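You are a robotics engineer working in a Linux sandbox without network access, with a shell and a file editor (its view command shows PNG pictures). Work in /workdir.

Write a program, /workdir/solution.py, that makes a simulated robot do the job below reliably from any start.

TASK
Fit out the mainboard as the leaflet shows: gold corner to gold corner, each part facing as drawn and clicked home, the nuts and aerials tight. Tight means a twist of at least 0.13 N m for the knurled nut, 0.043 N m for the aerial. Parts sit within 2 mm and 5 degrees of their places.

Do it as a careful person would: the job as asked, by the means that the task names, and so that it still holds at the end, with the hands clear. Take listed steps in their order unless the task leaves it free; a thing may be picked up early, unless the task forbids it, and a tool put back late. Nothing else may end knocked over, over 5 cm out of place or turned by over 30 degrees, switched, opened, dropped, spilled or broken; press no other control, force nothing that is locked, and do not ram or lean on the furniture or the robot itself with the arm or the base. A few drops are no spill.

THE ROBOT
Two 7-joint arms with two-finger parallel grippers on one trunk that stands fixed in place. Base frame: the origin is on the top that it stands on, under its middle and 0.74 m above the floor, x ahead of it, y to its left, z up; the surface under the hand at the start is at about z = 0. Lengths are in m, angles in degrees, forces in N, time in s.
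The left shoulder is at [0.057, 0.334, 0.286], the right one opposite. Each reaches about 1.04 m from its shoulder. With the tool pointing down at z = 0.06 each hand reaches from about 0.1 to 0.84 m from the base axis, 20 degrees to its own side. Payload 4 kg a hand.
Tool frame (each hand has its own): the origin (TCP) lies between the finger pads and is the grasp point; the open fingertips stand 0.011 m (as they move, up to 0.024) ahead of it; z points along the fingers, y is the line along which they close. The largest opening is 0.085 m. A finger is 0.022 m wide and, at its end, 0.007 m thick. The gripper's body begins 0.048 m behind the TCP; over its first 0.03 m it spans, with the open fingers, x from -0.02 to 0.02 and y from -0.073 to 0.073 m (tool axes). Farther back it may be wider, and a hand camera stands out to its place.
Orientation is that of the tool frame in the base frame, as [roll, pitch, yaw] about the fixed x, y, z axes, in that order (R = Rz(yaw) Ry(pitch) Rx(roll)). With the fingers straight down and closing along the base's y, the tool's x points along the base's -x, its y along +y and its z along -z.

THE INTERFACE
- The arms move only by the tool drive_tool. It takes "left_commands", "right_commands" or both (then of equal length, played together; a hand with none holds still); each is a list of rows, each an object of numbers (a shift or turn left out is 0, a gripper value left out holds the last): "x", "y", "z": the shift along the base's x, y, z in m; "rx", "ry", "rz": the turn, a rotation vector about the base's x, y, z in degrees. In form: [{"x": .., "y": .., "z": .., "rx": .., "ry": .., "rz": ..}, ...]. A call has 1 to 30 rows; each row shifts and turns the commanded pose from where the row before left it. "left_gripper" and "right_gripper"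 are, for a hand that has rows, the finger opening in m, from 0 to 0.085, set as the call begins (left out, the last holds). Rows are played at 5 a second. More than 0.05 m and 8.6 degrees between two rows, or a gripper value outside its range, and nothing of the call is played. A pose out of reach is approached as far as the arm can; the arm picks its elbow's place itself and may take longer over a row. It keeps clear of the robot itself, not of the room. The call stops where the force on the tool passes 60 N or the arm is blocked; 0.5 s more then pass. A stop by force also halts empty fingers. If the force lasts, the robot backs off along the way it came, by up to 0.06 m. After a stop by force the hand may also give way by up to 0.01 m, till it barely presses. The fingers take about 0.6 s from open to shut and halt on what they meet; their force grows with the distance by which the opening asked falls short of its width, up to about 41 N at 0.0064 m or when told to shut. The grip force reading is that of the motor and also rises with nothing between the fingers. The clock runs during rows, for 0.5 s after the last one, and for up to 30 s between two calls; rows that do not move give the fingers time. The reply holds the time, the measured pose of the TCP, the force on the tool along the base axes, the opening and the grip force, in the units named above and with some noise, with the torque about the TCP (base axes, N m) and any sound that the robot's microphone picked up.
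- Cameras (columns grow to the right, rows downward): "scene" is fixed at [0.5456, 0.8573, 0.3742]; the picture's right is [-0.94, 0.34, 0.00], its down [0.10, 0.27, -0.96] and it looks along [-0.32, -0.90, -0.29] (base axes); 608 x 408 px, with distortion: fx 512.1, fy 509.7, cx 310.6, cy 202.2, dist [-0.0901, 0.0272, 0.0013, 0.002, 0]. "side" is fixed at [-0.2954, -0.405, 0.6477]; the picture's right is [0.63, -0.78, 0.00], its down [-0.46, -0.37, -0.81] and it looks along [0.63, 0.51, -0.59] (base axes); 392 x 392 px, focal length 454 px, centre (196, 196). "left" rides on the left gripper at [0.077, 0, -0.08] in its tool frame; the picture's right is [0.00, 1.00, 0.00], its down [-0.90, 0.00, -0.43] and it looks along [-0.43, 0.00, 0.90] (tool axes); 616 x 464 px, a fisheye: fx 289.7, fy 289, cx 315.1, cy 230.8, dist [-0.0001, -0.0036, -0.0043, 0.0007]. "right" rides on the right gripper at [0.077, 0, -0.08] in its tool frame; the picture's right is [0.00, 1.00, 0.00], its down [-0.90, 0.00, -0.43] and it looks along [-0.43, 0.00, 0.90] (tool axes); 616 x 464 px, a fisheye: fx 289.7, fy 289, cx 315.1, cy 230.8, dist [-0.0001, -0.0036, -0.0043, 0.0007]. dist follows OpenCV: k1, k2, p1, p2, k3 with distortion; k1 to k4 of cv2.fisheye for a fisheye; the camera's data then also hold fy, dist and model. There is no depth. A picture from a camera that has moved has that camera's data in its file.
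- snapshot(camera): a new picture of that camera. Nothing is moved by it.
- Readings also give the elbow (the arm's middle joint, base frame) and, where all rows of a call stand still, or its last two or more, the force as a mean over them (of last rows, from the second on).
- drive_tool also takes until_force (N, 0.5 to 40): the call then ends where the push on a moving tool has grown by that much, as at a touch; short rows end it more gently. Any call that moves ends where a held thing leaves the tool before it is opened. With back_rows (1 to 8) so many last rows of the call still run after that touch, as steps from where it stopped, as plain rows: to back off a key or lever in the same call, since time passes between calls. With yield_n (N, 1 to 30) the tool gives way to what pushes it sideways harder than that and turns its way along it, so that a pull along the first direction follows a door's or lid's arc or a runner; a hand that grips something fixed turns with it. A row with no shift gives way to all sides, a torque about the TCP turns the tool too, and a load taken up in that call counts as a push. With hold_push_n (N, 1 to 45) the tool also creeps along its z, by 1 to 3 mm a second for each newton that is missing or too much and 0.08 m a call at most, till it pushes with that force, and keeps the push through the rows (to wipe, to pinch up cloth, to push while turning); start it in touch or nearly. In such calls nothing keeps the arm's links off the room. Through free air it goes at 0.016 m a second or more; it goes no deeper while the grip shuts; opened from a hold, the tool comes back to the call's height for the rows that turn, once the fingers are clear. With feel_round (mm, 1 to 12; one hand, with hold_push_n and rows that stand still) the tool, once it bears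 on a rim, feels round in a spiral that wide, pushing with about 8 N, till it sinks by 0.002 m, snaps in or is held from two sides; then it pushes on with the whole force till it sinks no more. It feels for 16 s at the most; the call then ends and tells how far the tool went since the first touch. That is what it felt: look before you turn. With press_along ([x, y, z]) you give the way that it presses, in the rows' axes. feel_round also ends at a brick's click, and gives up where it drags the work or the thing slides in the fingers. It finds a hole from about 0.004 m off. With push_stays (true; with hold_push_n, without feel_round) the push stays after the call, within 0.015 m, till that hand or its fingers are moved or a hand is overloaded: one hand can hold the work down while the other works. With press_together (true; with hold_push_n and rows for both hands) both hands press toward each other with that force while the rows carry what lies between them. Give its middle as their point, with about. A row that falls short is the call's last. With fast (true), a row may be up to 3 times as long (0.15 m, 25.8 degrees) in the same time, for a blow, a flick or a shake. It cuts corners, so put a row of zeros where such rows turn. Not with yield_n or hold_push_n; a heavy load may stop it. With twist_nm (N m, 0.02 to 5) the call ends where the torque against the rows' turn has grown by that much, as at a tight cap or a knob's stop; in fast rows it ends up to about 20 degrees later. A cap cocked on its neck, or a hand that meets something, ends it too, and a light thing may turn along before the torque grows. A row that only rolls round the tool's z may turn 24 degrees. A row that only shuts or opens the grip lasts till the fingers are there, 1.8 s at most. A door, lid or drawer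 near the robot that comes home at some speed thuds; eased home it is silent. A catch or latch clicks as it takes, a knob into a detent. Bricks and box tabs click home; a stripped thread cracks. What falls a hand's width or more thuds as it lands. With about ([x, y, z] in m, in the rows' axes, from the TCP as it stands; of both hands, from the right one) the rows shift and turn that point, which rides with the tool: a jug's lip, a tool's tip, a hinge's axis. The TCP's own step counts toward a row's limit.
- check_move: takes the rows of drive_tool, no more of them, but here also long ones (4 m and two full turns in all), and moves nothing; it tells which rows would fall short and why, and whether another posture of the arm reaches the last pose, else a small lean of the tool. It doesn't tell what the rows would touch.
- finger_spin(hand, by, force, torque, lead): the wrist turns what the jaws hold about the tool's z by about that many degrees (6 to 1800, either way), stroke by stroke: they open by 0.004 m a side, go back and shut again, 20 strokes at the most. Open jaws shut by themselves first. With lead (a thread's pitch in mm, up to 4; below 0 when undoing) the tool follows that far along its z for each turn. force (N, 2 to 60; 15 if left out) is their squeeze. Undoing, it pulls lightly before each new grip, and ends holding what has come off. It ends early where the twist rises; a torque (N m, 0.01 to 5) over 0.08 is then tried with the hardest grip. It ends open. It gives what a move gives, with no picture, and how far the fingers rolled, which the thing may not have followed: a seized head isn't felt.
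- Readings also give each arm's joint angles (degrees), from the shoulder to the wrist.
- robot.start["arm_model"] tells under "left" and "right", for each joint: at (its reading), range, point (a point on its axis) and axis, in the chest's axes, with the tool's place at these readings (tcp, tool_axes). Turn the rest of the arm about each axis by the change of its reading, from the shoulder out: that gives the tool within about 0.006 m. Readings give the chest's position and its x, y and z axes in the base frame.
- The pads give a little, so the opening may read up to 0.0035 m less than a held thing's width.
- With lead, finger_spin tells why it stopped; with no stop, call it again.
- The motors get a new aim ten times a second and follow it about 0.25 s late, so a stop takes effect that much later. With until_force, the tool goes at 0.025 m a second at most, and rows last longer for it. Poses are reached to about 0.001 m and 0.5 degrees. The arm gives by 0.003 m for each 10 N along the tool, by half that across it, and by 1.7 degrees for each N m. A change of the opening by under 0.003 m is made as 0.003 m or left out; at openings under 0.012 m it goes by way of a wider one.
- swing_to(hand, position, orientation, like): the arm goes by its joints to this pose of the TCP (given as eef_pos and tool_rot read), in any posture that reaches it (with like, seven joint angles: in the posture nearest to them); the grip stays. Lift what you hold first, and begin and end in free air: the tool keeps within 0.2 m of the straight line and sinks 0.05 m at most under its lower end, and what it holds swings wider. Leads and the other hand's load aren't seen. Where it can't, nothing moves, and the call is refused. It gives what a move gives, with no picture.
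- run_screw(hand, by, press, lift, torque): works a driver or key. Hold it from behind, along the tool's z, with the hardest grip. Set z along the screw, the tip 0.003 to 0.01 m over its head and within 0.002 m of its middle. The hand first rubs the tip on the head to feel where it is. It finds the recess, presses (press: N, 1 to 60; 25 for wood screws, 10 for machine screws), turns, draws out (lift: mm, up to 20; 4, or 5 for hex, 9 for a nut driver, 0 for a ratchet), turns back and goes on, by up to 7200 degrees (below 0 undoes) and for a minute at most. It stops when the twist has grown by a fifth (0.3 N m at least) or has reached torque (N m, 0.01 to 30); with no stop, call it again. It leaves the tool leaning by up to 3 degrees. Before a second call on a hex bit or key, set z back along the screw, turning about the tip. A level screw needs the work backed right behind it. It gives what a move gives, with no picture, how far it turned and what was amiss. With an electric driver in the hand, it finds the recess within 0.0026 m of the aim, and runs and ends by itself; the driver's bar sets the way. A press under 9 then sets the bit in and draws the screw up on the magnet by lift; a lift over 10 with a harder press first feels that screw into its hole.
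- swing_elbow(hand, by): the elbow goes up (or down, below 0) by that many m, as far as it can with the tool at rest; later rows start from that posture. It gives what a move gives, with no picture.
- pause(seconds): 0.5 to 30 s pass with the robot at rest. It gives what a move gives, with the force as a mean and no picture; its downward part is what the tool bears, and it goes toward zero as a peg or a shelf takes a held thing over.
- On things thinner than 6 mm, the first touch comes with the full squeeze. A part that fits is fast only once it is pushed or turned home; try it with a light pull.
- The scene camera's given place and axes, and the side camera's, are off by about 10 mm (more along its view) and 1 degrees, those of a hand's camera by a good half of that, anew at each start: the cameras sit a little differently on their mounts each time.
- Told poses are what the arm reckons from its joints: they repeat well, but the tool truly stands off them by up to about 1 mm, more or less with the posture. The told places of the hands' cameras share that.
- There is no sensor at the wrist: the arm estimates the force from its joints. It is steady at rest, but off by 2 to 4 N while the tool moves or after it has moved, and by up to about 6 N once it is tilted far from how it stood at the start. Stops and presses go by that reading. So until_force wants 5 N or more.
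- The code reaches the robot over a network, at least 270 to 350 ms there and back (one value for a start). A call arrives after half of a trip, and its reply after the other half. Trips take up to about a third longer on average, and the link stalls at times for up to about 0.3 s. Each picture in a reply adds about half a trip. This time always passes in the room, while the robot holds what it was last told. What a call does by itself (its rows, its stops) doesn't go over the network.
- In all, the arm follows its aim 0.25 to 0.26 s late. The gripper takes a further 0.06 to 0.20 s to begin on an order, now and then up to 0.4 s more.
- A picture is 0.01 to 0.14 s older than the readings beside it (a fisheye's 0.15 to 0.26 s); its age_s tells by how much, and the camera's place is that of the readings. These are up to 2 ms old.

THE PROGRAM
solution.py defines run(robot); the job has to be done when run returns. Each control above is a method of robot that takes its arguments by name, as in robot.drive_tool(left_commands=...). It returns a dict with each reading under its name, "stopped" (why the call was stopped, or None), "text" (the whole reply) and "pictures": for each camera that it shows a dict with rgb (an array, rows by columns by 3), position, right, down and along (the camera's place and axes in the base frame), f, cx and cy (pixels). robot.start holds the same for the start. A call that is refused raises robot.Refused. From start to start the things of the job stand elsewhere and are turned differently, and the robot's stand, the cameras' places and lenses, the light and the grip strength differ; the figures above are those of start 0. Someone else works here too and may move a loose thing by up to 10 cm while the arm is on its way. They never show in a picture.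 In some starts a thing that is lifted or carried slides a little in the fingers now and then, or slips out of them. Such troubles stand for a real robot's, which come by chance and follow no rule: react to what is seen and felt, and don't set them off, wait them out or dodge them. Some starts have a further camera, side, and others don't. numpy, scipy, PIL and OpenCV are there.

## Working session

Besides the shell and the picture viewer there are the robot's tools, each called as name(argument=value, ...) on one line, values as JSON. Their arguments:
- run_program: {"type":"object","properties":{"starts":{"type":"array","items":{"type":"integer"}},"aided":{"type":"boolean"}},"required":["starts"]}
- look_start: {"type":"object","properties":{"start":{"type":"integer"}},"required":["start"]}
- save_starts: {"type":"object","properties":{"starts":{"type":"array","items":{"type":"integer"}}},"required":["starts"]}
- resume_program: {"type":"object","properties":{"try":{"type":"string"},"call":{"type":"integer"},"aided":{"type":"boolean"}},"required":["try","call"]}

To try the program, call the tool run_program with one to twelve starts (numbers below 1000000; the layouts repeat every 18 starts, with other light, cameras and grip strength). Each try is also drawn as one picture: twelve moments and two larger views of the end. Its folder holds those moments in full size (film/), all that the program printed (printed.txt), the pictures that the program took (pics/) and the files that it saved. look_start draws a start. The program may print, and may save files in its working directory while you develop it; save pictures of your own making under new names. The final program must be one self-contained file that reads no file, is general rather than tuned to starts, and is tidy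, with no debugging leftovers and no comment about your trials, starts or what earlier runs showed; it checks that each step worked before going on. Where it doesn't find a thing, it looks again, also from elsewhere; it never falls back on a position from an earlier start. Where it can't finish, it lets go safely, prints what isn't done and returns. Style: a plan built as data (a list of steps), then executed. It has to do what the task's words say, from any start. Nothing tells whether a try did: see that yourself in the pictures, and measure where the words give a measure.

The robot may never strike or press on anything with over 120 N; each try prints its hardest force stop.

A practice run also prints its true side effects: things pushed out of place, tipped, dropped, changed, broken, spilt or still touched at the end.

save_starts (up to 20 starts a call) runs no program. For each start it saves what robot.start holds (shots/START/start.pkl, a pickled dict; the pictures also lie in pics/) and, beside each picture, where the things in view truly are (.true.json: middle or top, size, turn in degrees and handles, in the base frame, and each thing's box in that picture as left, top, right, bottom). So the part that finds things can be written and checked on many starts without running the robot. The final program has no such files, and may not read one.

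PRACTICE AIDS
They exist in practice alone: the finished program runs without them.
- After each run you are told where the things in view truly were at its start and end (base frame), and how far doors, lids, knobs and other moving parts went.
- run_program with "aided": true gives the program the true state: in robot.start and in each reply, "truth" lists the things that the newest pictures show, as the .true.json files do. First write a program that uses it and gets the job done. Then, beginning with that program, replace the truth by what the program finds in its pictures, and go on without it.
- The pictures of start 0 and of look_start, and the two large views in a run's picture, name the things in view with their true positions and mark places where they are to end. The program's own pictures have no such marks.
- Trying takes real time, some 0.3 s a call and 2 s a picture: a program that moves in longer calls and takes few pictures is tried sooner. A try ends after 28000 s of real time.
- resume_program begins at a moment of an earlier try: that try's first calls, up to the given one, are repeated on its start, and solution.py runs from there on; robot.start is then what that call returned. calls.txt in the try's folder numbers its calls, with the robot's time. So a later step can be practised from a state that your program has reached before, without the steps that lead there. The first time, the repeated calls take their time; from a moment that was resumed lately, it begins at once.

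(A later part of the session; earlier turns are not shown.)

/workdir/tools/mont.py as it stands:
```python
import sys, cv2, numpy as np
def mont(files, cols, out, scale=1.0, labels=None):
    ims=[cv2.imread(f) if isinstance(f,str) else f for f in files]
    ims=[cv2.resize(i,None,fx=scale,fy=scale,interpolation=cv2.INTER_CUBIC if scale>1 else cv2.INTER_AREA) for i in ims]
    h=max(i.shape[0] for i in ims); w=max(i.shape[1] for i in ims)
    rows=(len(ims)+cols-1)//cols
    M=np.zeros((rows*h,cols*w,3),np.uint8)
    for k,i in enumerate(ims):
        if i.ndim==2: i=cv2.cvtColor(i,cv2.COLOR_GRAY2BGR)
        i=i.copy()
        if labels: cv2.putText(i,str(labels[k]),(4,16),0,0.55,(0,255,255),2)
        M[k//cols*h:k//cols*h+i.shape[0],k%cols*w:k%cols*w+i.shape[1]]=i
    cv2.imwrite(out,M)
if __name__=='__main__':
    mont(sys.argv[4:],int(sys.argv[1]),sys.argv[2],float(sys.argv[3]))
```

View /workdir/tmp/m.png

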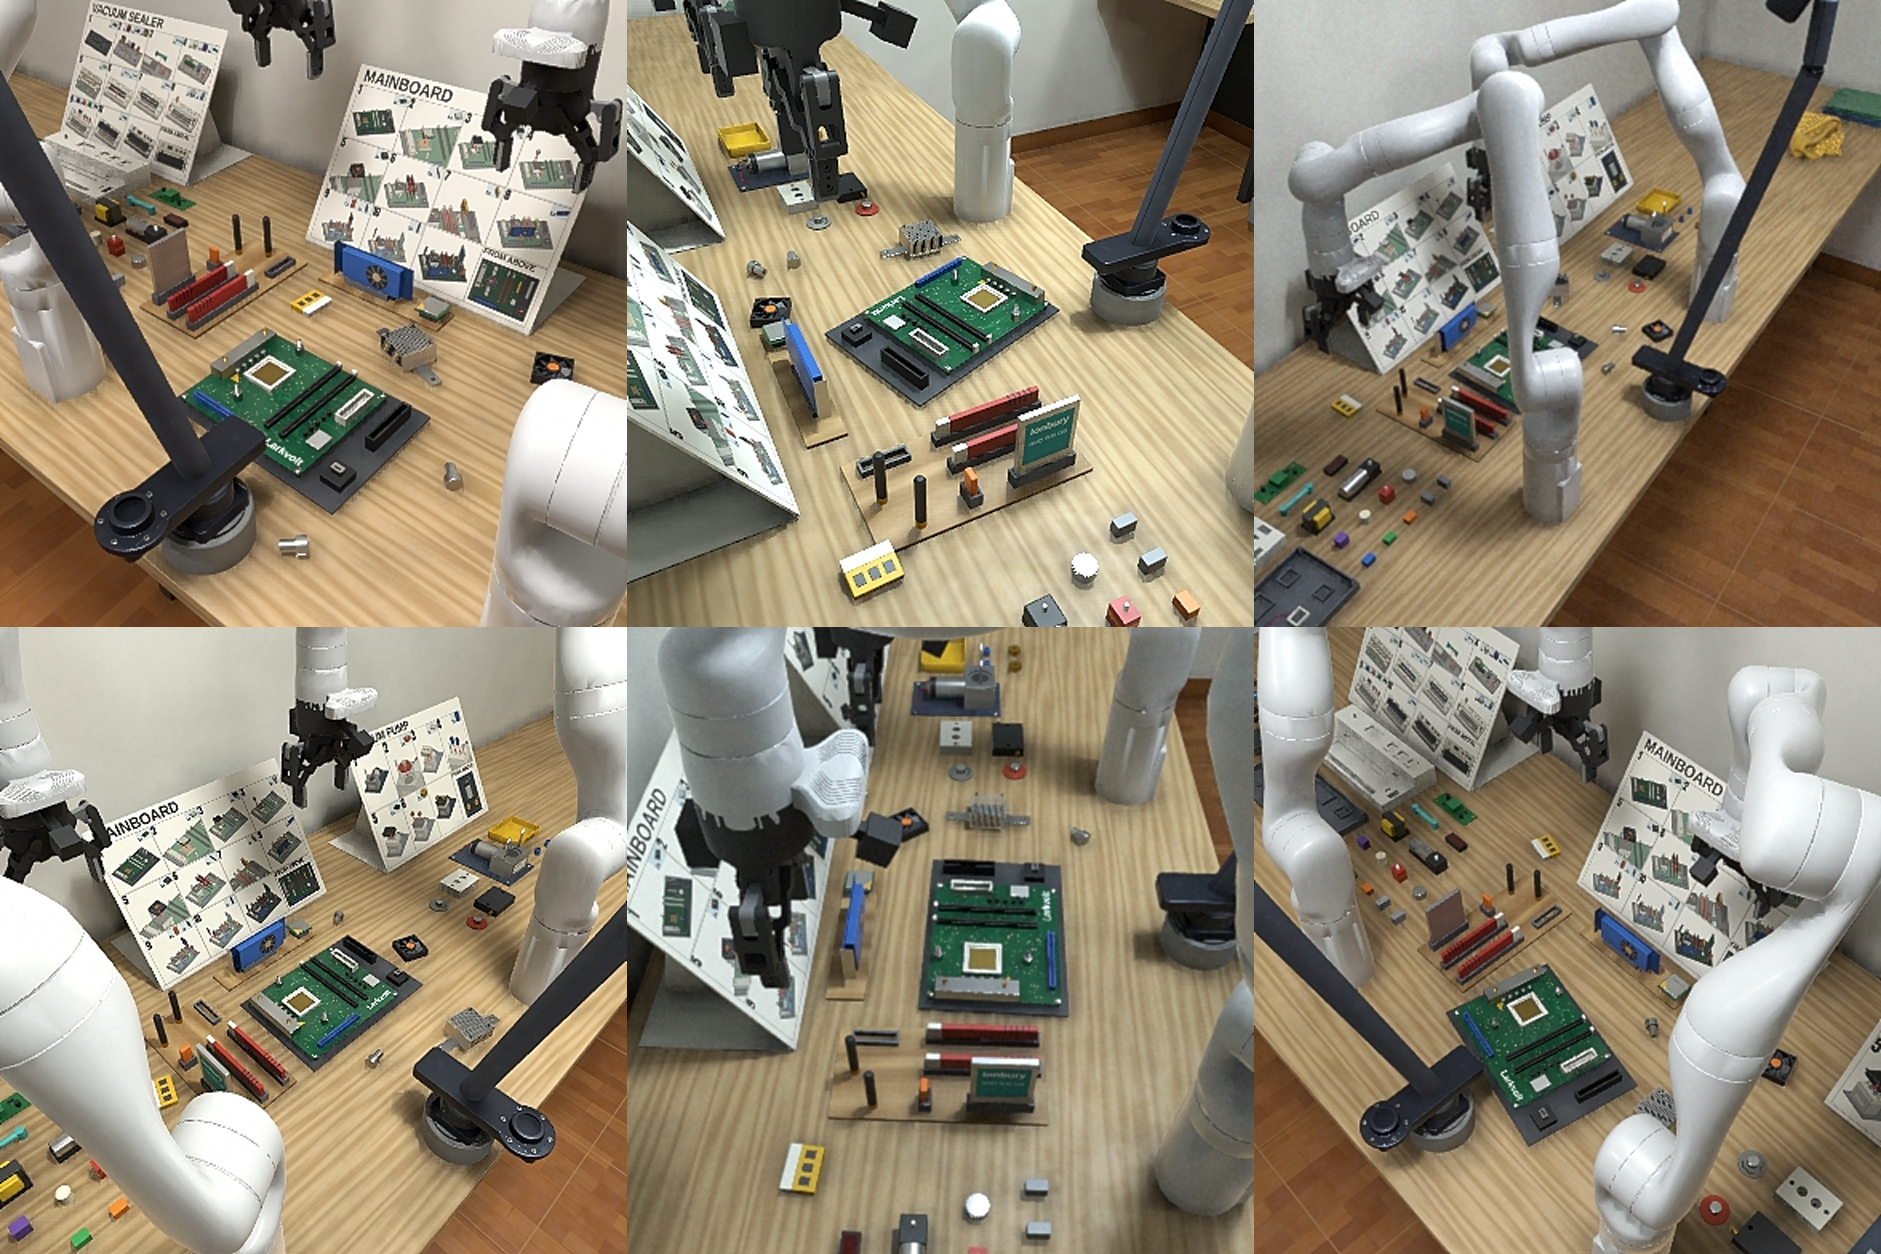

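```bash
cd /workdir; cat > tools/truth.py <<'E'
import json,glob
def truth(s):
    T={}
    for f in glob.glob(f'/workdir/shots/{s}/pics/*.true.json'):
        for t in json.load(open(f))['things']:
            T[(t['name'],tuple(t['centre']))]=t
    return [T[k] for k in sorted(T)]
E
python3 - <<'E'
import sys; sys.path.insert(0,'tools')
from truth import truth
names=set()
for s in range(18):
    for t in truth(s): names.add(t['name'])
for n in sorted(names):
    print(n)
    for s in range(18):
        print('   ',s,' | '.join(f"{t['centre']} y{t['yaw']} t{t['tilt']}" for t in truth(s) if t['name']==n))
E
```

```text
aerial
    0 [0.418, 0.364, 0.041] y-90.0 t0 | [0.443, 0.32, 0.041] y-90.0 t0
    1 [0.418, 0.214, 0.041] y-90.0 t0 | [0.443, 0.17, 0.041] y-90.0 t0
    2 [0.418, 0.314, 0.041] y-90.0 t0 | [0.443, 0.27, 0.041] y-90.0 t0
    3 [0.418, 0.214, 0.041] y-90.0 t0 | [0.443, 0.17, 0.041] y-90.0 t0
    4 [0.418, 0.264, 0.041] y-90.0 t0 | [0.443, 0.22, 0.041] y-90.0 t0
    5 [0.368, 0.264, 0.041] y-90.0 t0 | [0.393, 0.22, 0.041] y-90.0 t0
    6 [0.418, 0.414, 0.041] y-90.0 t0 | [0.443, 0.37, 0.041] y-90.0 t0
    7 [0.418, 0.314, 0.041] y-90.0 t0 | [0.443, 0.27, 0.041] y-90.0 t0
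    8 [0.418, 0.264, 0.041] y-90.0 t0 | [0.443, 0.22, 0.041] y-90.0 t0
    9 [0.418, 0.314, 0.041] y-90.0 t0 | [0.443, 0.27, 0.041] y-90.0 t0
    10 [0.418, 0.214, 0.041] y-90.0 t0 | [0.443, 0.17, 0.041] y-90.0 t0
    11 [0.418, 0.314, 0.041] y-90.0 t0 | [0.443, 0.27, 0.041] y-90.0 t0
    12 [0.368, 0.164, 0.041] y-90.0 t0 | [0.393, 0.12, 0.041] y-90.0 t0
    13 [0.418, 0.314, 0.041] y-90.0 t0 | [0.443, 0.27, 0.041] y-90.0 t0
    14 [0.418, 0.214, 0.041] y-90.0 t0 | [0.443, 0.17, 0.041] y-90.0 t0
    15 [0.418, 0.314, 0.041] y-90.0 t0 | [0.443, 0.27, 0.041] y-90.0 t0
    16 [0.418, 0.314, 0.041] y-90.0 t0 | [0.443, 0.27, 0.041] y-90.0 t0
    17 [0.368, 0.364, 0.041] y-90.0 t0 | [0.393, 0.32, 0.041] y-90.0 t0
boot stick
    0 [0.359, 0.358, 0.027] y-90.0 t2
    1 [0.359, 0.208, 0.027] y-90.0 t2
    2 [0.359, 0.308, 0.027] y-90.0 t2
    3 [0.359, 0.208, 0.027] y-90.0 t2
    4 [0.359, 0.258, 0.027] y-90.0 t2
    5 [0.309, 0.258, 0.027] y-90.0 t2
    6 [0.359, 0.408, 0.027] y-90.0 t2
    7 [0.359, 0.308, 0.027] y-90.0 t2
    8 [0.359, 0.258, 0.027] y-90.0 t2
    9 [0.359, 0.308, 0.027] y-90.0 t2
    10 [0.359, 0.208, 0.027] y-90.0 t2
    11 [0.359, 0.308, 0.027] y-90.0 t2
    12 [0.309, 0.158, 0.027] y-90.0 t2
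    13 [0.359, 0.308, 0.027] y-90.0 t2
    14 [0.359, 0.208, 0.027] y-90.0 t2
    15 [0.359, 0.308, 0.027] y-90.0 t2
    16 [0.359, 0.308, 0.027] y-90.0 t2
    17 [0.309, 0.358, 0.027] y-90.0 t2
display module
    0 
    1 
    2 [0.426, 0.48, 0.007] y-90.0 t0
    3 [0.426, 0.38, 0.007] y-90.0 t0
    4 
    5 
    6 
    7 
    8 [0.426, 0.43, 0.007] y-90.0 t0
    9 
    10 
    11 [0.426, 0.48, 0.007] y-90.0 t0
    12 [0.376, 0.33, 0.007] y-90.0 t0
    13 
    14 
    15 [0.426, 0.48, 0.007] y-90.0 t0
    16 
    17 [0.376, 0.53, 0.007] y-90.0 t0
graphics card
    0 [0.462, 0.123, 0.04] y-90.0 t0
    1 [0.462, -0.027, 0.04] y-90.0 t0
    2 [0.462, 0.073, 0.04] y-90.0 t0
    3 [0.462, -0.027, 0.04] y-90.0 t0
    4 [0.462, 0.023, 0.04] y-90.0 t0
    5 [0.412, 0.023, 0.04] y-90.0 t0
    6 [0.462, 0.173, 0.04] y-90.0 t0
    7 [0.462, 0.073, 0.04] y-90.0 t0
    8 [0.462, 0.023, 0.04] y-90.0 t0
    9 [0.462, 0.073, 0.04] y-90.0 t0
    10 [0.462, -0.027, 0.04] y-90.0 t0
    11 [0.462, 0.073, 0.04] y-90.0 t0
    12 [0.412, -0.077, 0.04] y-90.0 t0
    13 [0.462, 0.073, 0.04] y-90.0 t0
    14 [0.462, -0.027, 0.04] y-90.0 t0
    15 [0.462, 0.073, 0.04] y-90.0 t0
    16 [0.462, 0.073, 0.04] y-90.0 t0
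    17 [0.412, 0.123, 0.04] y-90.0 t0
heat sink
    0 [0.372, -0.003, 0.019] y158.0 t0
    1 [0.203, -0.264, 0.019] y-93.0 t0
    2 [0.387, -0.2, 0.019] y35.0 t0
    3 [0.087, -0.155, 0.019] y169.0 t0
    4 [0.283, -0.242, 0.019] y-93.0 t0
    5 [0.233, -0.217, 0.019] y-92.0 t0
    6 [0.311, -0.073, 0.019] y-94.0 t0
    7 [0.403, -0.195, 0.019] y-66.0 t0
    8 [0.391, -0.252, 0.019] y-5.0 t0
    9 [0.057, -0.152, 0.019] y-177.0 t0
    10 [0.224, -0.288, 0.019] y-120.0 t0
    11 [0.327, -0.13, 0.019] y18.0 t0
    12 [0.294, -0.329, 0.019] y-110.0 t0
    13 [0.134, -0.133, 0.019] y-12.0 t0
    14 [0.288, -0.258, 0.019] y-94.0 t0
    15 [0.111, -0.166, 0.019] y-55.0 t0
    16 [0.202, -0.166, 0.019] y-113.0 t0
    17 [0.21, -0.15, 0.019] y-79.0 t0
knurled nut
    0 [0.04, -0.084, 0.01] y131.0 t90 | [0.221, -0.162, 0.01] y42.0 t90
    1 [0.401, -0.308, 0.01] y-97.0 t90 | [0.457, -0.303, 0.01] y119.0 t90
    2 [0.145, -0.022, 0.01] y-100.0 t90 | [0.189, -0.144, 0.01] y-148.0 t90
    3 [0.159, -0.007, 0.01] y-84.0 t90 | [0.442, -0.216, 0.01] y119.0 t90
    4 [0.144, -0.201, 0.01] y-44.0 t90 | [0.492, -0.283, 0.01] y-165.0 t90
    5 [0.338, -0.107, 0.01] y-126.0 t90 | [0.368, -0.223, 0.01] y-92.0 t90
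    6 [0.13, 0.178, 0.01] y70.0 t90 | [0.203, -0.032, 0.01] y-95.0 t90
    7 [0.07, -0.191, 0.01] y47.0 t90 | [0.289, -0.162, 0.01] y-42.0 t90
    8 [0.117, -0.172, 0.01] y-152.0 t90 | [0.297, -0.18, 0.01] y60.0 t90
    9 [0.309, -0.189, 0.01] y-122.0 t90 | [0.482, -0.127, 0.01] y-101.0 t90
    10 [0.349, -0.351, 0.01] y-139.0 t90 | [0.354, -0.264, 0.01] y-163.0 t90
    11 [0.227, -0.228, 0.01] y153.0 t90 | [0.244, -0.127, 0.01] y90.0 t90
    12 [0.04, -0.251, 0.01] y83.0 t90 | [0.088, -0.223, 0.01] y169.0 t90
    13 [0.293, -0.254, 0.01] y-8.0 t90 | [0.488, -0.221, 0.01] y-81.0 t90
    14 [0.157, -0.265, 0.01] y-172.0 t90 | [0.181, -0.207, 0.01] y9.0 t90
    15 [0.244, -0.112, 0.01] y-159.0 t90 | [0.364, -0.105, 0.01] y58.0 t90
    16 [0.151, -0.254, 0.01] y180.0 t90 | [0.159, -0.083, 0.01] y-170.0 t90
    17 [0.13, 0.082, 0.01] y39.0 t90 | [0.32, -0.137, 0.01] y130.0 t90
mainboard leaflet
    0 [0.614, 0.097, 0.133] y-91.0 t0
    1 [0.622, -0.06, 0.133] y-90.0 t0
    2 [0.615, 0.033, 0.133] y-91.0 t0
    3 [0.622, -0.059, 0.133] y-89.0 t0
    4 [0.615, -0.017, 0.133] y-90.0 t0
    5 [0.562, -0.01, 0.133] y-91.0 t0
    6 [0.618, 0.135, 0.133] y-90.0 t0
    7 [0.622, 0.04, 0.133] y-90.0 t0
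    8 [0.615, -0.023, 0.133] y-91.0 t0
    9 [0.62, 0.075, 0.133] y-90.0 t0
    10 [0.614, -0.059, 0.133] y-89.0 t0
    11 [0.615, -0.054, 0.133] y-90.0 t0
    12 [0.561, -0.107, 0.133] y-90.0 t0
    13 [0.621, 0.103, 0.133] y-90.0 t0
    14 [0.617, -0.078, 0.133] y-88.0 t0
    15 [0.615, 0.025, 0.133] y-93.0 t0
    16 [0.607, -0.009, 0.133] y-90.0 t0
    17 [0.571, 0.135, 0.133] y-89.0 t0
mainboard test stand
    0 [0.195, 0.044, 0.021] y-91.0 t0
    1 [0.254, -0.07, 0.021] y19.0 t0
    2 [0.307, 0.047, 0.021] y-95.0 t0
    3 [0.303, -0.06, 0.021] y-91.0 t0
    4 [0.275, -0.005, 0.021] y-92.0 t0
    5 [0.186, -0.009, 0.021] y-102.0 t0
    6 [0.33, 0.124, 0.021] y-89.0 t0
    7 [0.235, -0.003, 0.021] y-172.0 t0
    8 [0.317, -0.003, 0.021] y-93.0 t0
    9 [0.26, 0.009, 0.021] y163.0 t0
    10 [0.229, -0.055, 0.021] y-112.0 t0
    11 [0.236, 0.08, 0.021] y-169.0 t0
    12 [0.274, -0.111, 0.021] y-93.0 t0
    13 [0.324, 0.04, 0.021] y-87.0 t0
    14 [0.319, -0.058, 0.021] y-89.0 t0
    15 [0.249, 0.038, 0.021] y5.0 t0
    16 [0.318, 0.039, 0.021] y-91.0 t0
    17 [0.26, 0.095, 0.021] y-89.0 t0
memory module
    0 [0.293, 0.274, 0.023] y-90.0 t2 | [0.293, 0.316, 0.023] y-90.0 t2
    1 [0.293, 0.124, 0.023] y-90.0 t2 | [0.293, 0.166, 0.023] y-90.0 t2
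    2 [0.293, 0.224, 0.023] y-90.0 t2 | [0.293, 0.266, 0.023] y-90.0 t2
    3 [0.293, 0.124, 0.023] y-90.0 t2 | [0.293, 0.166, 0.023] y-90.0 t2
    4 [0.293, 0.174, 0.023] y-90.0 t2 | [0.293, 0.216, 0.023] y-90.0 t2
    5 [0.243, 0.174, 0.023] y-90.0 t2 | [0.243, 0.216, 0.023] y-90.0 t2
    6 [0.293, 0.324, 0.023] y-90.0 t2 | [0.293, 0.366, 0.023] y-90.0 t2
    7 [0.293, 0.224, 0.023] y-90.0 t2 | [0.293, 0.266, 0.023] y-90.0 t2
    8 [0.293, 0.174, 0.023] y-90.0 t2 | [0.293, 0.216, 0.023] y-90.0 t2
    9 [0.293, 0.224, 0.023] y-90.0 t2 | [0.293, 0.266, 0.023] y-90.0 t2
    10 [0.293, 0.124, 0.023] y-90.0 t2 | [0.293, 0.166, 0.023] y-90.0 t2
    11 [0.293, 0.224, 0.023] y-90.0 t2 | [0.293, 0.266, 0.023] y-90.0 t2
    12 [0.243, 0.074, 0.023] y-90.0 t2 | [0.243, 0.116, 0.023] y-90.0 t2
    13 [0.293, 0.224, 0.023] y-90.0 t2 | [0.293, 0.266, 0.023] y-90.0 t2
    14 [0.293, 0.124, 0.023] y-90.0 t2 | [0.293, 0.166, 0.023] y-90.0 t2
    15 [0.293, 0.224, 0.023] y-90.0 t2 | [0.293, 0.266, 0.023] y-90.0 t2
    16 [0.293, 0.224, 0.023] y-90.0 t2 | [0.293, 0.266, 0.023] y-90.0 t2
    17 [0.243, 0.274, 0.023] y-90.0 t2 | [0.243, 0.316, 0.023] y-90.0 t2
power module
    0 [0.383, 0.178, 0.005] y85.0 t90
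    1 [0.482, 0.242, 0.009] y90.0 t101
    2 [0.52, 0.354, 0.005] y-93.0 t90
    3 [0.344, 0.267, 0.005] y-107.0 t90
    4 [0.487, 0.341, 0.005] y119.0 t90
    5 [0.49, 0.305, 0.005] y-64.0 t90
    6 [0.14, 0.117, 0.005] y-180.0 t90
    7 [0.15, 0.206, 0.005] y-106.0 t90
    8 [0.411, 0.343, 0.005] y158.0 t90
    9 [0.385, 0.37, 0.005] y-50.0 t90
    10 [0.138, 0.202, 0.005] y-13.0 t90
    11 [0.289, 0.355, 0.005] y-52.0 t90
    12 [0.216, 0.208, 0.005] y-67.0 t90
    13 [0.152, 0.147, 0.005] y-130.0 t90
    14 [0.535, 0.251, 0.005] y-21.0 t90
    15 [0.566, 0.32, 0.005] y-96.0 t90
    16 [0.567, 0.365, 0.005] y-176.0 t90
    17 [0.4, 0.449, 0.005] y-109.0 t90
processor
    0 [0.468, 0.019, 0.021] y-90.0 t0
    1 [0.468, -0.131, 0.021] y-90.0 t0
    2 [0.468, -0.031, 0.021] y-90.0 t0
    3 [0.47, -0.133, 0.021] y-95.0 t0
    4 [0.468, -0.081, 0.021] y-90.0 t0
    5 [0.418, -0.081, 0.021] y-90.0 t0
    6 [0.468, 0.069, 0.021] y-90.0 t0
    7 [0.468, -0.031, 0.021] y-90.0 t0
    8 [0.468, -0.081, 0.021] y-90.0 t0
    9 [0.468, -0.031, 0.021] y-90.0 t0
    10 [0.468, -0.131, 0.021] y-90.0 t0
    11 [0.468, -0.031, 0.021] y-90.0 t0
    12 [0.418, -0.181, 0.021] y-90.0 t0
    13 [0.469, -0.034, 0.021] y-91.0 t0
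    14 [0.468, -0.131, 0.021] y-90.0 t0
    15 [0.468, -0.031, 0.021] y-90.0 t0
    16 [0.468, -0.031, 0.021] y-90.0 t0
    17 [0.418, 0.019, 0.021] y-90.0 t0
small fan
    0 [0.459, -0.171, 0.008] y109.0 t0
    1 [0.465, -0.193, 0.008] y-23.0 t0
    2 [0.118, -0.189, 0.008] y-114.0 t0
    3 [0.283, -0.252, 0.008] y71.0 t0
    4 [0.41, -0.218, 0.008] y126.0 t0
    5 [0.427, -0.281, 0.008] y106.0 t0
    6 [0.435, -0.09, 0.008] y99.0 t0
    7 [0.483, -0.095, 0.008] y-84.0 t0
    8 [0.121, -0.05, 0.008] y-122.0 t0
    9 [0.379, -0.183, 0.008] y172.0 t0
    10 [0.443, -0.256, 0.008] y128.0 t0
    11 [0.438, -0.176, 0.008] y60.0 t0
    12 [0.118, -0.044, 0.008] y42.0 t0
    13 [0.133, 0.033, 0.008] y-121.0 t0
    14 [0.402, -0.358, 0.008] y-61.0 t0
    15 [0.453, -0.204, 0.008] y136.0 t0
    16 [0.389, -0.197, 0.008] y161.0 t0
    17 [0.41, -0.104, 0.008] y83.0 t0
solid-state drive
    0 [0.273, 0.36, 0.056] y-90.0 t0
    1 [0.273, 0.21, 0.056] y-90.0 t0
    2 [0.273, 0.31, 0.056] y-90.0 t0
    3 [0.273, 0.21, 0.056] y-90.0 t0
    4 [0.273, 0.26, 0.056] y-90.0 t0
    5 [0.223, 0.26, 0.056] y-90.0 t0
    6 [0.273, 0.41, 0.056] y-90.0 t0
    7 [0.273, 0.31, 0.056] y-90.0 t0
    8 [0.273, 0.26, 0.056] y-90.0 t0
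    9 [0.273, 0.31, 0.056] y-90.0 t0
    10 [0.273, 0.21, 0.056] y-90.0 t0
    11 [0.273, 0.31, 0.056] y-90.0 t0
    12 [0.223, 0.16, 0.056] y-90.0 t0
    13 [0.273, 0.31, 0.056] y-90.0 t0
    14 [0.273, 0.21, 0.056] y-90.0 t0
    15 [0.273, 0.31, 0.056] y-90.0 t0
    16 [0.273, 0.31, 0.056] y-90.0 t0
    17 [0.223, 0.36, 0.056] y-90.0 t0
timer knob
    0 
    1 
    2 
    3 
    4 
    5 
    6 [0.298, 0.527, 0.007] y-90.0 t0
    7 
    8 
    9 
    10 
    11 
    12 
    13 [0.298, 0.427, 0.007] y-90.0 t0
    14 [0.298, 0.327, 0.007] y-90.0 t0
    15 
    16 
    17 
torn diaphragm
    0 [0.328, -0.258, 0.007] y-90.0 t0
    1 [0.328, -0.408, 0.007] y-90.0 t0
    2 
    3 
    4 [0.328, -0.358, 0.007] y-90.0 t0
    5 [0.278, -0.358, 0.007] y-90.0 t0
    6 
    7 [0.328, -0.308, 0.007] y-90.0 t0
    8 
    9 [0.328, -0.308, 0.007] y-90.0 t0
    10 [0.328, -0.408, 0.007] y-90.0 t0
    11 
    12 
    13 
    14 
    15 
    16 [0.328, -0.308, 0.007] y-90.0 t0
    17 
```

```bash
cd /workdir; cat > tools/base.py <<'E'
import numpy as np, cv2, pickle, math
from scipy.spatial.transform import Rotation as Rot
DOWN=np.diag([-1.0,1.0,-1.0])
CAMP=np.array([0.077,0,-0.08])
def Rz(a): return Rot.from_euler('z',a,degrees=True).as_matrix()
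def Ry(a): return Rot.from_euler('y',a,degrees=True).as_matrix()
def Rx(a): return Rot.from_euler('x',a,degrees=True).as_matrix()
class B:
    def __init__(s,robot):
        s.r=robot; s.last=robot.start; s.n=0
    def pose(s,h):
        return np.array(s.last[h+'_eef_pos']),Rot.from_euler('xyz',s.last[h+'_tool_rot'],degrees=True).as_matrix()
    def go(s,h,p,R=None,grip=None,step=0.04,**kw):
        p0,R0=s.pose(h)
        if R is None: R=R0
        d=np.array(p)-p0; rv=np.degrees(Rot.from_matrix(R@R0.T).as_rotvec())
        n=max(1,int(np.ceil(max(np.linalg.norm(d)/step,np.linalg.norm(rv)/8.0))))
        row=dict(zip(['x','y','z','rx','ry','rz'],[float(v) for v in np.r_[d,rv]/n]))
        while n>0:
            k=min(n,30); n-=k
            a={h+'_commands':[row]*k}
            if grip is not None: a[h+'_gripper']=grip
            s.last=s.r.drive_tool(**a,**kw)
        if s.last['stopped']: print('STOP',s.last['stopped'])
        return s.last
    def snap(s,c,name=None):
        r=s.r.snapshot(camera=c); pic=r['pictures'][c]
        if name:
            pickle.dump(dict(pic=pic,rd={k:v for k,v in r.items() if k!='pictures'}),open(name+'.pkl','wb'))
        return pic
E
cat tools/base.py > solution.py; cat >> solution.py <<'E'
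def run(robot):
    b=B(robot)
    print(robot.start.get('truth'))
    r=b.go('left',[0.35,0.42,0.3])
    print(r['text']); print(r.keys(), r['pictures'].keys())
    R=Ry(-35)@DOWN
    al=R@np.array([-0.43,0,0.903])
    k=0
    for z,x in((0.20,0.63),(0.13,0.59),(0.06,0.555)):
        for y in (0.24,0.145,0.05,-0.045):
            c=np.array([x,y,z])-al*0.17
            if z<0.1: c=c+[0.02,0,0.05]
            p=c-R@CAMP
            print(p)
            b.go('right',p,R)
            robot.pause(seconds=0.5)
            b.snap('right',f'L{k}'); k+=1
    print(b.last['text'])
E
```

```text
(no output)
```

run_program(starts=[0], aided=true)

```text
start 0: the program ran to its end; ended at 45 s after 37 calls; force stops 0; side effects: none; picture: runs/002_start0/film.png
truly, at the start (base frame, m): mainboard test stand middle [0.195, 0.044, 0.021], turned -91.0 degrees; processor middle [0.468, 0.019, 0.021], turned -90.0 degrees; heat sink middle [0.372, -0.003, 0.019], turned 158.0 degrees; memory module middle [0.293, 0.274, 0.023], turned -90.0 degrees; memory module middle [0.293, 0.316, 0.023], turned -90.0 degrees; graphics card middle [0.462, 0.123, 0.04], turned -90.0 degrees; power module middle [0.383, 0.178, 0.005], turned 85.0 degrees; solid-state drive middle [0.273, 0.36, 0.056], turned -90.0 degrees; boot stick middle [0.359, 0.358, 0.027], turned -90.0 degrees; small fan middle [0.459, -0.171, 0.008], turned 109.0 degrees; knurled nut middle [0.04, -0.084, 0.01], turned 131.0 degrees; aerial middle [0.443, 0.32, 0.041], turned -90.0 degrees; knurled nut middle [0.221, -0.162, 0.01], turned 42.0 degrees; aerial middle [0.418, 0.364, 0.041], turned -90.0 degrees; mainboard leaflet middle [0.614, 0.097, 0.133], turned -91.0 degrees; torn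 diaphragm middle [0.328, -0.258, 0.007], turned -90.0 degrees
truly, at the end (base frame, m): mainboard test stand middle [0.195, 0.044, 0.021], turned -91.0 degrees; processor middle [0.468, 0.019, 0.021], turned -90.0 degrees; heat sink middle [0.372, -0.003, 0.019], turned 158.0 degrees; memory module middle [0.293, 0.274, 0.023], turned -90.0 degrees; memory module middle [0.293, 0.316, 0.023], turned -90.0 degrees; graphics card middle [0.462, 0.123, 0.04], turned -90.0 degrees; power module middle [0.383, 0.178, 0.005], turned 85.0 degrees; solid-state drive middle [0.273, 0.36, 0.056], turned -90.0 degrees; boot stick middle [0.359, 0.358, 0.027], turned -90.0 degrees; small fan middle [0.459, -0.171, 0.008], turned 109.0 degrees; knurled nut middle [0.04, -0.084, 0.01], turned 131.0 degrees; aerial middle [0.443, 0.32, 0.041], turned -90.0 degrees; knurled nut middle [0.221, -0.162, 0.01], turned 42.0 degrees; aerial middle [0.418, 0.364, 0.041], turned -90.0 degrees; mainboard leaflet middle [0.614, 0.097, 0.133], turned -91.0 degrees; timer knob middle [0.298, 0.477, 0.007], turned -90.0 degrees
.0, 'tilt': 0, 'foot_top_z': [0.0, 0.014]}]
clock: 1.8
left_eef_pos: [0.3503, 0.4197, 0.3001]
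left_tool_rot: [-179.9, 0.2, -180.0]
left_contact_force: [0.1, -2.4, 0.3]
left_moment: [0.32, -0.06, 0.0]
left_gripper_width: 0.0853
left_finger_force: 0.1
left_joint angles: [-90.8, 17.5, -90.4, 105.9, 18.1, 74.8, 175.5]
left_elbow: [0.046, 0.4501, 0.6889]
right_eef_pos: [0.4457, -0.1132, 0.2806]
right_tool_rot: [180.0, 0.0, -180.0]
right_contact_force: [0.0, 0.2, 0.2]
right_moment: [-0.18, -0.01, -0.01]
right_gripper_width: 0.0853
right_finger_force: 0.1
right_joint angles: [5.3, 23.6, -35.3, 86.3, 13.9, 74.5, 137.9]
right_elbow: [0.2249, -0.3212, 0.673]
left joints allow a turn about the tool's z of: [60.0, -360.0]
chest position: [0.0001, 0.0001, 0.2859]
chest axes: [[1.0, 0.0, 0.0], [0.0, 1.0, 0.0], [0.0, 0.0, 1.0]]
dict_keys(['stopped', 'text', 'clock', 'left_eef_pos', 'left_tool_rot', 'left_contact_force', 'left_moment', 'left_gripper_width', 'left_finger_force', 'left_joint angles', 'left_elbow', 'right_eef_pos', 'right_tool_rot', 'right_contact_force', 'right_moment', 'right_gripper_width', 'right_finger_force', 'right_joint angles', 'right_elbow', "left joints allow a turn about the tool's z of", 'chest position', 'chest axes', 'truth', 'pictures']) dict_keys([])
[0.59103109 0.24       0.26245281]
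[0.59103109 0.145      0.26245281]
[0.59103109 0.05       0.26245281]
[ 0.59103109 -0.045       0.26245281]
[0.55103109 0.24       0.19245281]
[0.55103109 0.145      0.19245281]
[0.55103109 0.05       0.19245281]
[ 0.55103109 -0.045       0.19245281]
[0.53603109 0.24       0.17245281]
[0.53603109 0.145      0.17245281]
[0.53603109 0.05       0.17245281]
[ 0.53603109 -0.045       0.17245281]
clock: 43.1
left_eef_pos: [0.3503, 0.4196, 0.3004]
left_tool_rot: [-180.0, 0.0, -180.0]
left_contact_force: [0.5, -2.2, 0.5]
left_moment: [0.32, 0.1, 0.0]
left_gripper_width: 0.0853
left_finger_force: 0.1
left_joint angles: [-90.3, 17.6, -90.2, 105.7, 18.3, 75.1, 175.2]
left_elbow: [0.0482, 0.4511, 0.689]
right_eef_pos: [0.5358, -0.045, 0.1723]
right_tool_rot: [179.9, 35.3, 179.9]
right_contact_force: [1.8, 0.5, 0.8]
right_moment: [0.2, 0.2, -0.12]
right_gripper_width: 0.0853
right_finger_force: 0.2
right_joint angles: [36.0, 28.9, -10.7, 108.9, 64.8, 32.2, 82.0]
right_elbow: [0.2271, -0.2161, 0.655]
right joints allow a turn about the tool's z of: [360.0, -100.0]
chest position: [0.0001, 0.0001, 0.2859]
chest axes: [[1.0, -0.0001, 0.0], [0.0001, 1.0, 0.0], [0.0, 0.0, 1.0]]
```

```bash
cd /workdir; ls runs/002_start0 runs/002_start0/pics | head -70; cat runs/002_start0/calls.txt | head -8; python3 tools/mont.py 3 tmp/m.png 1 runs/002_start0/pics/*right.png
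```

```text
runs/002_start0:
L0.pkl
L1.pkl
L10.pkl
L11.pkl
L2.pkl
L3.pkl
L4.pkl
L5.pkl
L6.pkl
L7.pkl
L8.pkl
L9.pkl
calls.txt
film
film.png
pics
printed.txt
solution.py

runs/002_start0/pics:
000_left.json
000_left.png
000_right.json
000_right.png
000_scene.json
000_scene.png
000_side.json
000_side.png
005_right.json
005_right.png
008_right.json
008_right.png
012_right.json
012_right.png
015_right.json
015_right.png
019_right.json
019_right.png
022_right.json
022_right.png
026_right.json
026_right.png
029_right.json
029_right.png
033_right.json
033_right.png
036_right.json
036_right.png
040_right.json
040_right.png
043_right.json
043_right.png
1 1.8 s drive_tool
2 4.7 s drive_tool
3 6.0 s pause
4 6.4 s snapshot
5 8.0 s drive_tool
6 9.3 s pause
7 9.6 s snapshot
8 11.2 s drive_tool
```

View /workdir/tmp/m.png

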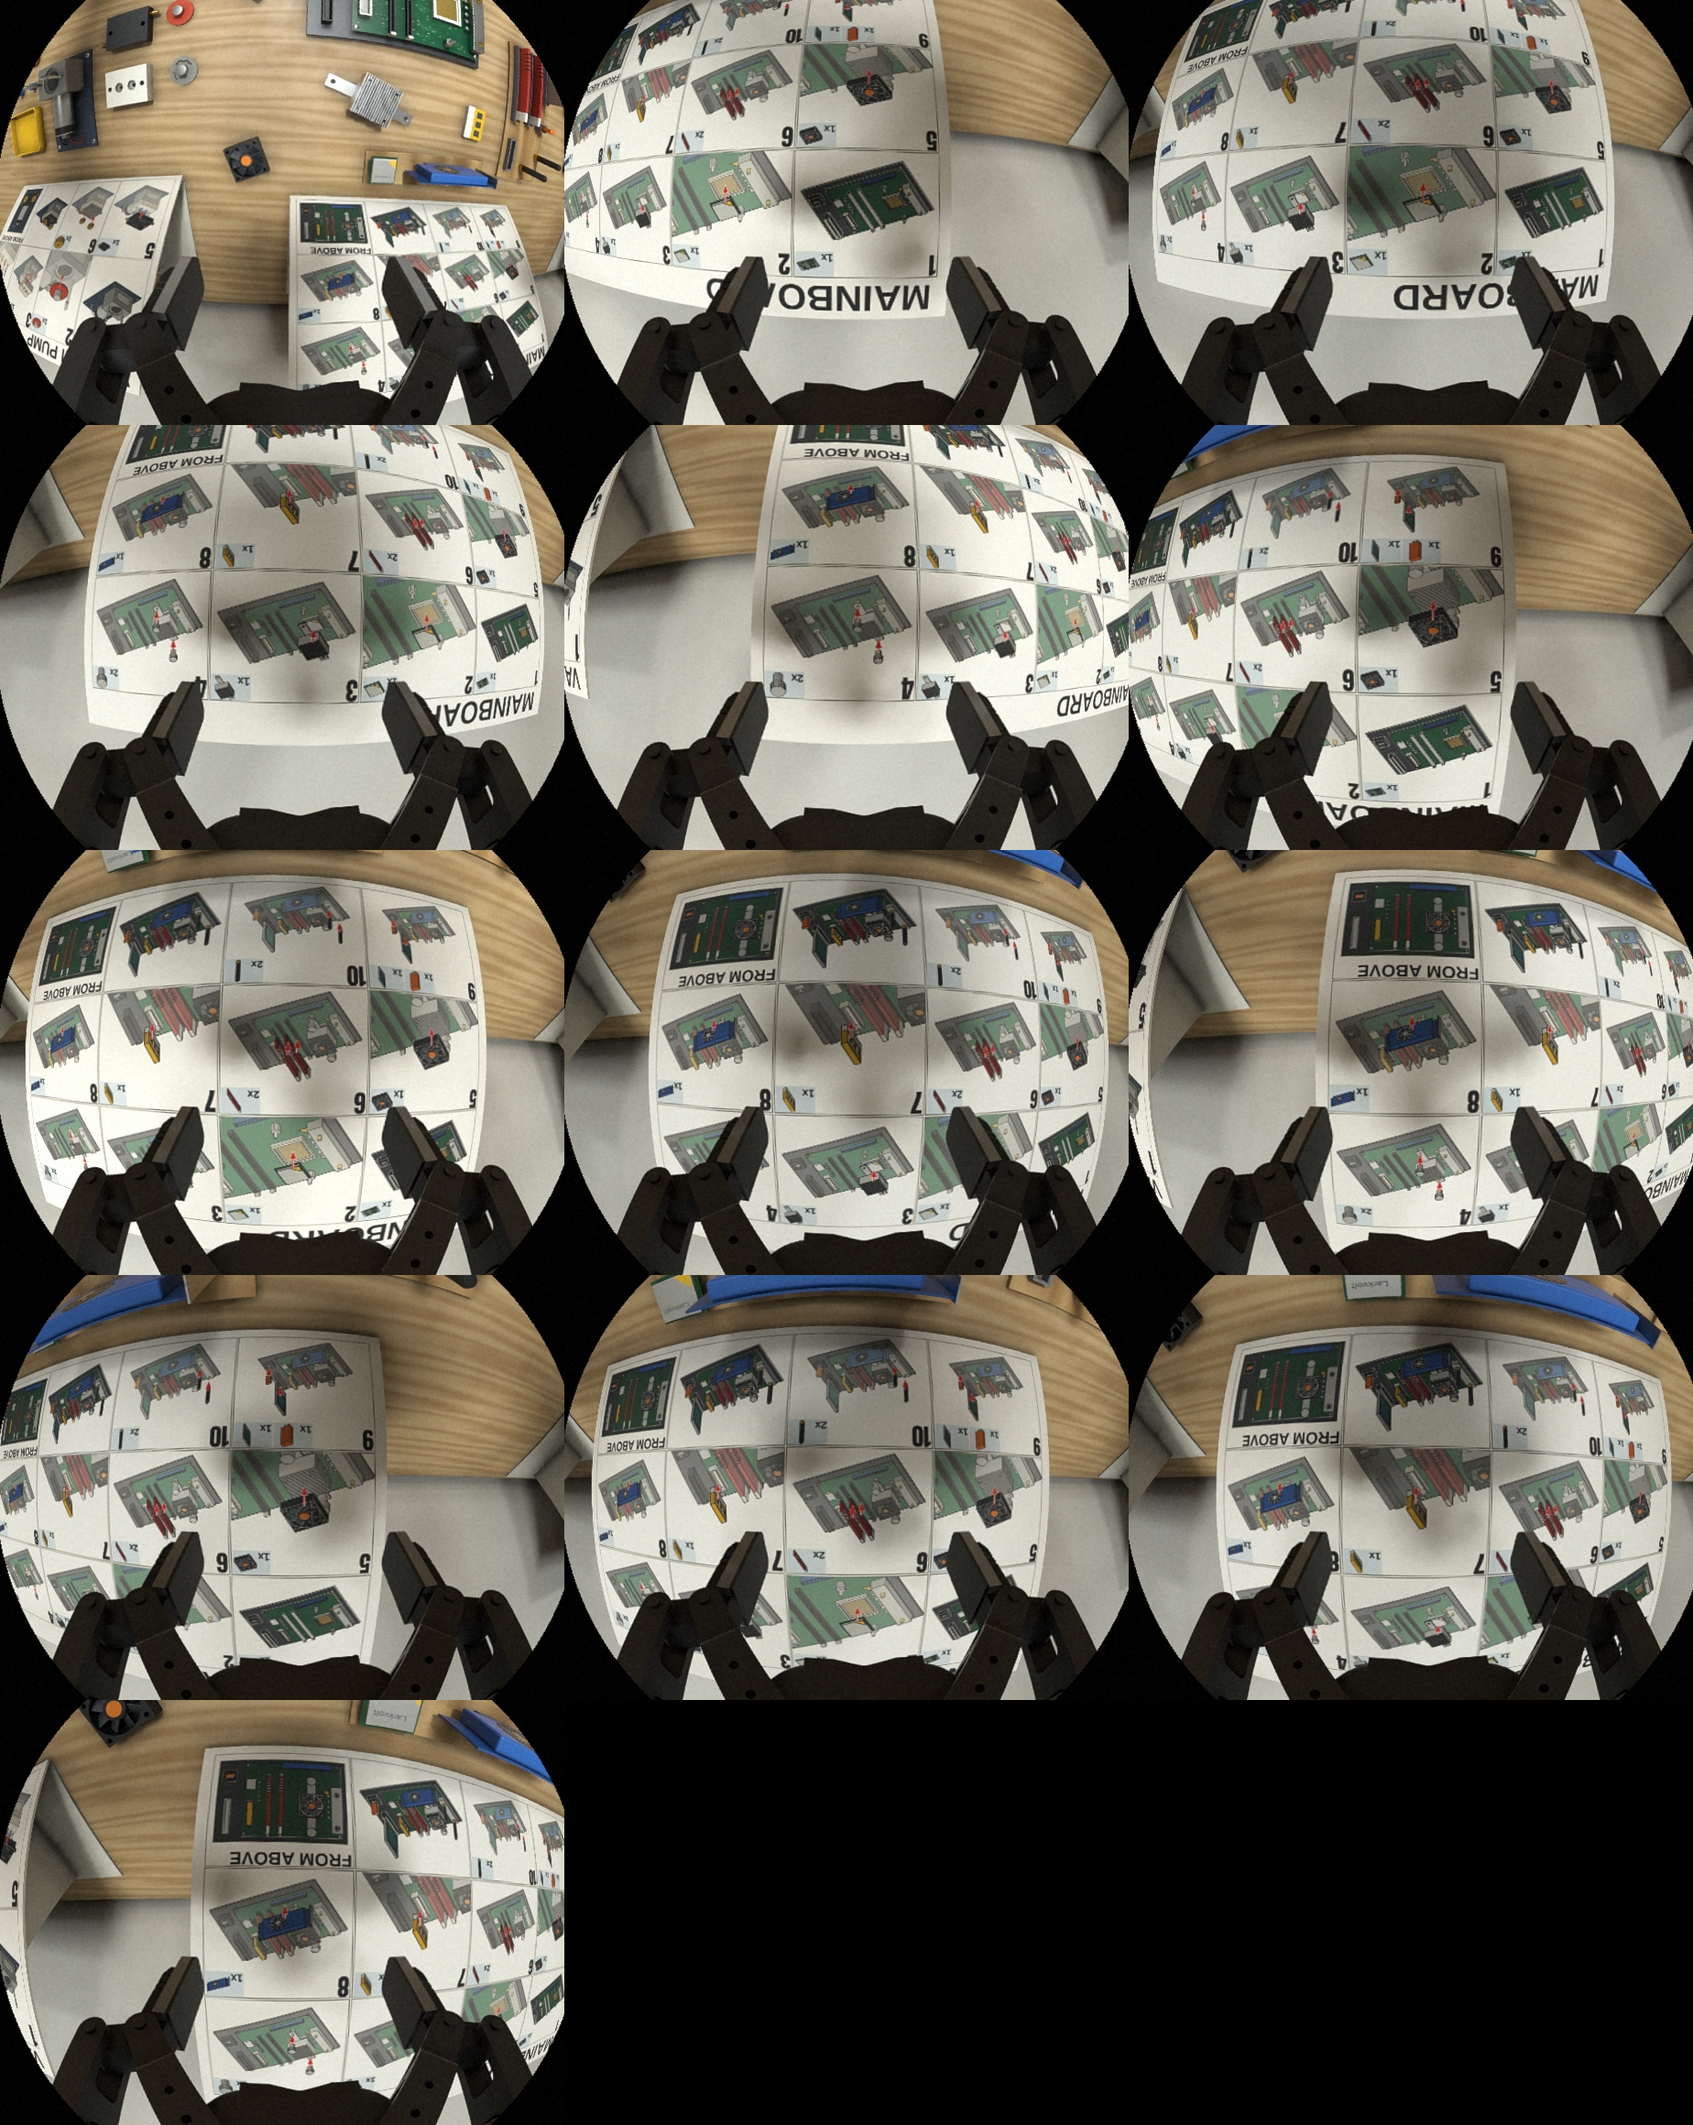

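View /workdir/runs/002_start0/film.png

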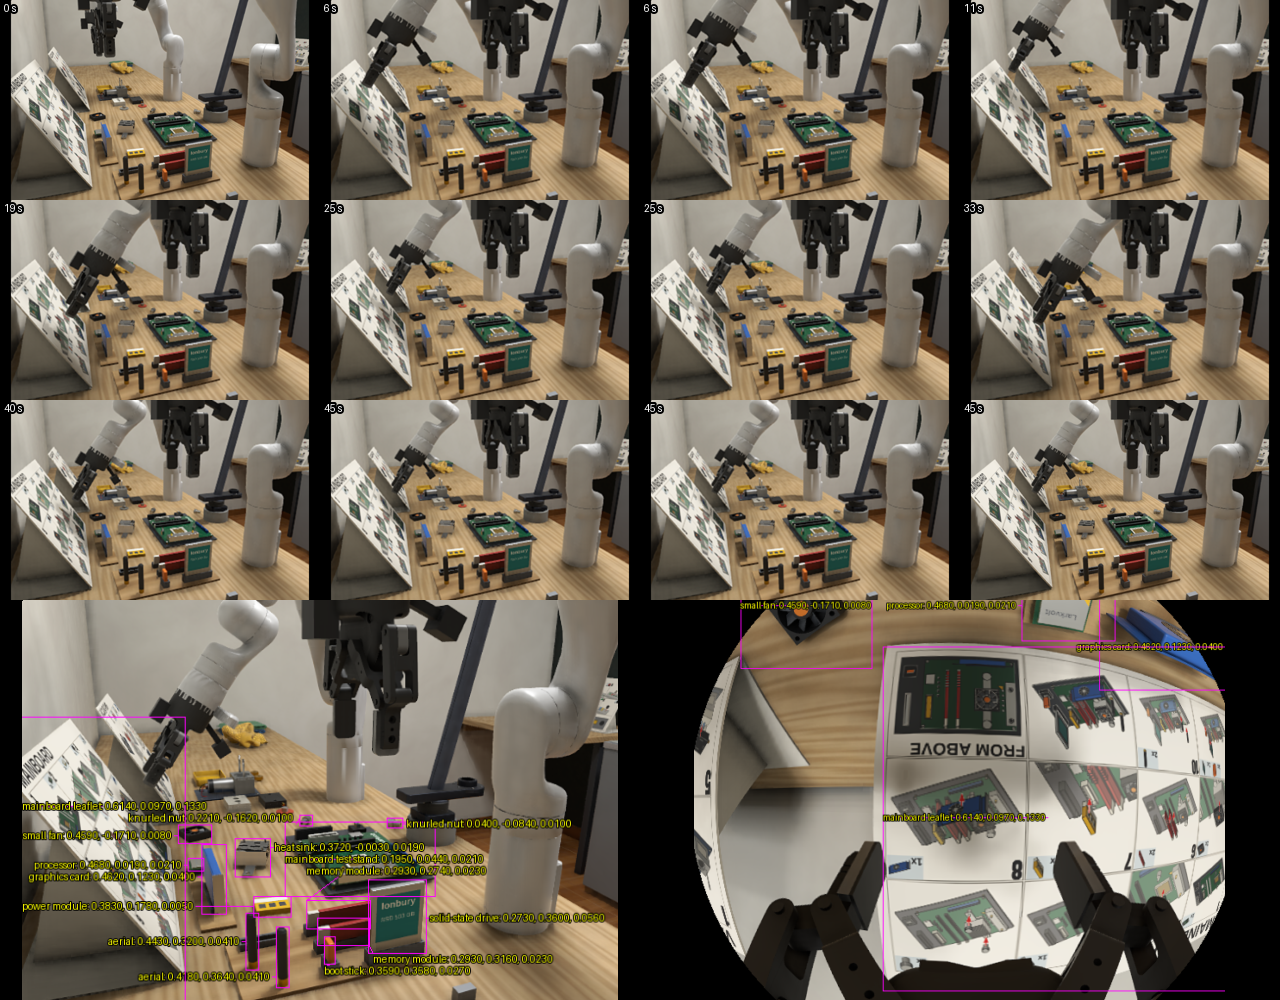

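```bash
cd /workdir; cat > tools/cam.py <<'E'
import numpy as np, cv2, pickle
class Cam:
    def __init__(s,pic):
        s.rgb=pic['rgb']; s.p=np.array(pic['position'],float)
        R=np.array([pic['right'],pic['down'],pic['along']],float).T
        U,_,V=np.linalg.svd(R); s.R=U@V
        s.f=np.array([pic['f'],pic.get('fy',pic['f'])]); s.c=np.array([pic['cx'],pic['cy']])
        s.k=np.array(pic.get('dist',[0]*5),float); s.fish=pic.get('model')=='fisheye'
    def proj(s,P):
        q=(np.asarray(P,float)-s.p)@s.R
        if s.fish:
            r=np.hypot(q[...,0],q[...,1])+1e-12; t=np.arctan2(r,q[...,2]); t2=t*t
            d=t*(1+t2*(s.k[0]+t2*(s.k[1]+t2*(s.k[2]+t2*s.k[3]))))
            return q[...,:2]*(d/r)[...,None]*s.f+s.c
        x=q[...,0]/q[...,2]; y=q[...,1]/q[...,2]; r2=x*x+y*y; k=s.k
        g=1+r2*(k[0]+r2*(k[1]+r2*k[4]))
        return np.stack([x*g+2*k[2]*x*y+k[3]*(r2+2*x*x),y*g+k[2]*(r2+2*y*y)+2*k[3]*x*y],-1)*s.f+s.c
    def ray(s,uv):
        m=(np.asarray(uv,float)-s.c)/s.f
        d=np.hypot(m[...,0],m[...,1])+1e-12; t=d.copy()
        for _ in range(8):
            t2=t*t; t=d/(1+t2*(s.k[0]+t2*(s.k[1]+t2*(s.k[2]+t2*s.k[3]))))
        q=np.concatenate([m*(np.sin(t)/d)[...,None],np.cos(t)[...,None]],-1)
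        return q@s.R.T
    def plane(s,o,u,v,w,h,res):
        a=(np.arange(int(w/res))+.5)*res-w/2; b=(np.arange(int(h/res))+.5)*res-h/2
        P=np.array(o)+a[None,:,None]*np.array(u)+b[:,None,None]*np.array(v)
        uv=s.proj(P).astype(np.float32)
        return cv2.remap(s.rgb,uv[...,0],uv[...,1],cv2.INTER_CUBIC)
def load(f): return pickle.load(open(f,'rb'))
E
python3 - <<'E'
import sys; sys.path.insert(0,'tools')
from cam import *; from mont import mont
cs=[Cam(load(f'runs/002_start0/L{k}.pkl')['pic']) for k in range(12)]
up=np.array([np.sin(np.radians(30)),0,np.cos(np.radians(30))]); o=np.array([0.52,0.097,0])
out=[]
for r,(d,ks) in enumerate(((0.225,[0,1,2,3]),(0.137,[4,5,6,7]),(0.05,[8,9,10,11]))):
    for j,k in enumerate(ks):
        c=o+up*d+np.array([0,0.15-0.1*j,0])
        out.append(cs[k].plane(c,[0,-1,0],-up,0.115,0.10,0.00024)[...,::-1].copy())
mont(out,4,'tmp/m.png')
E
```

```text
(no output)
```

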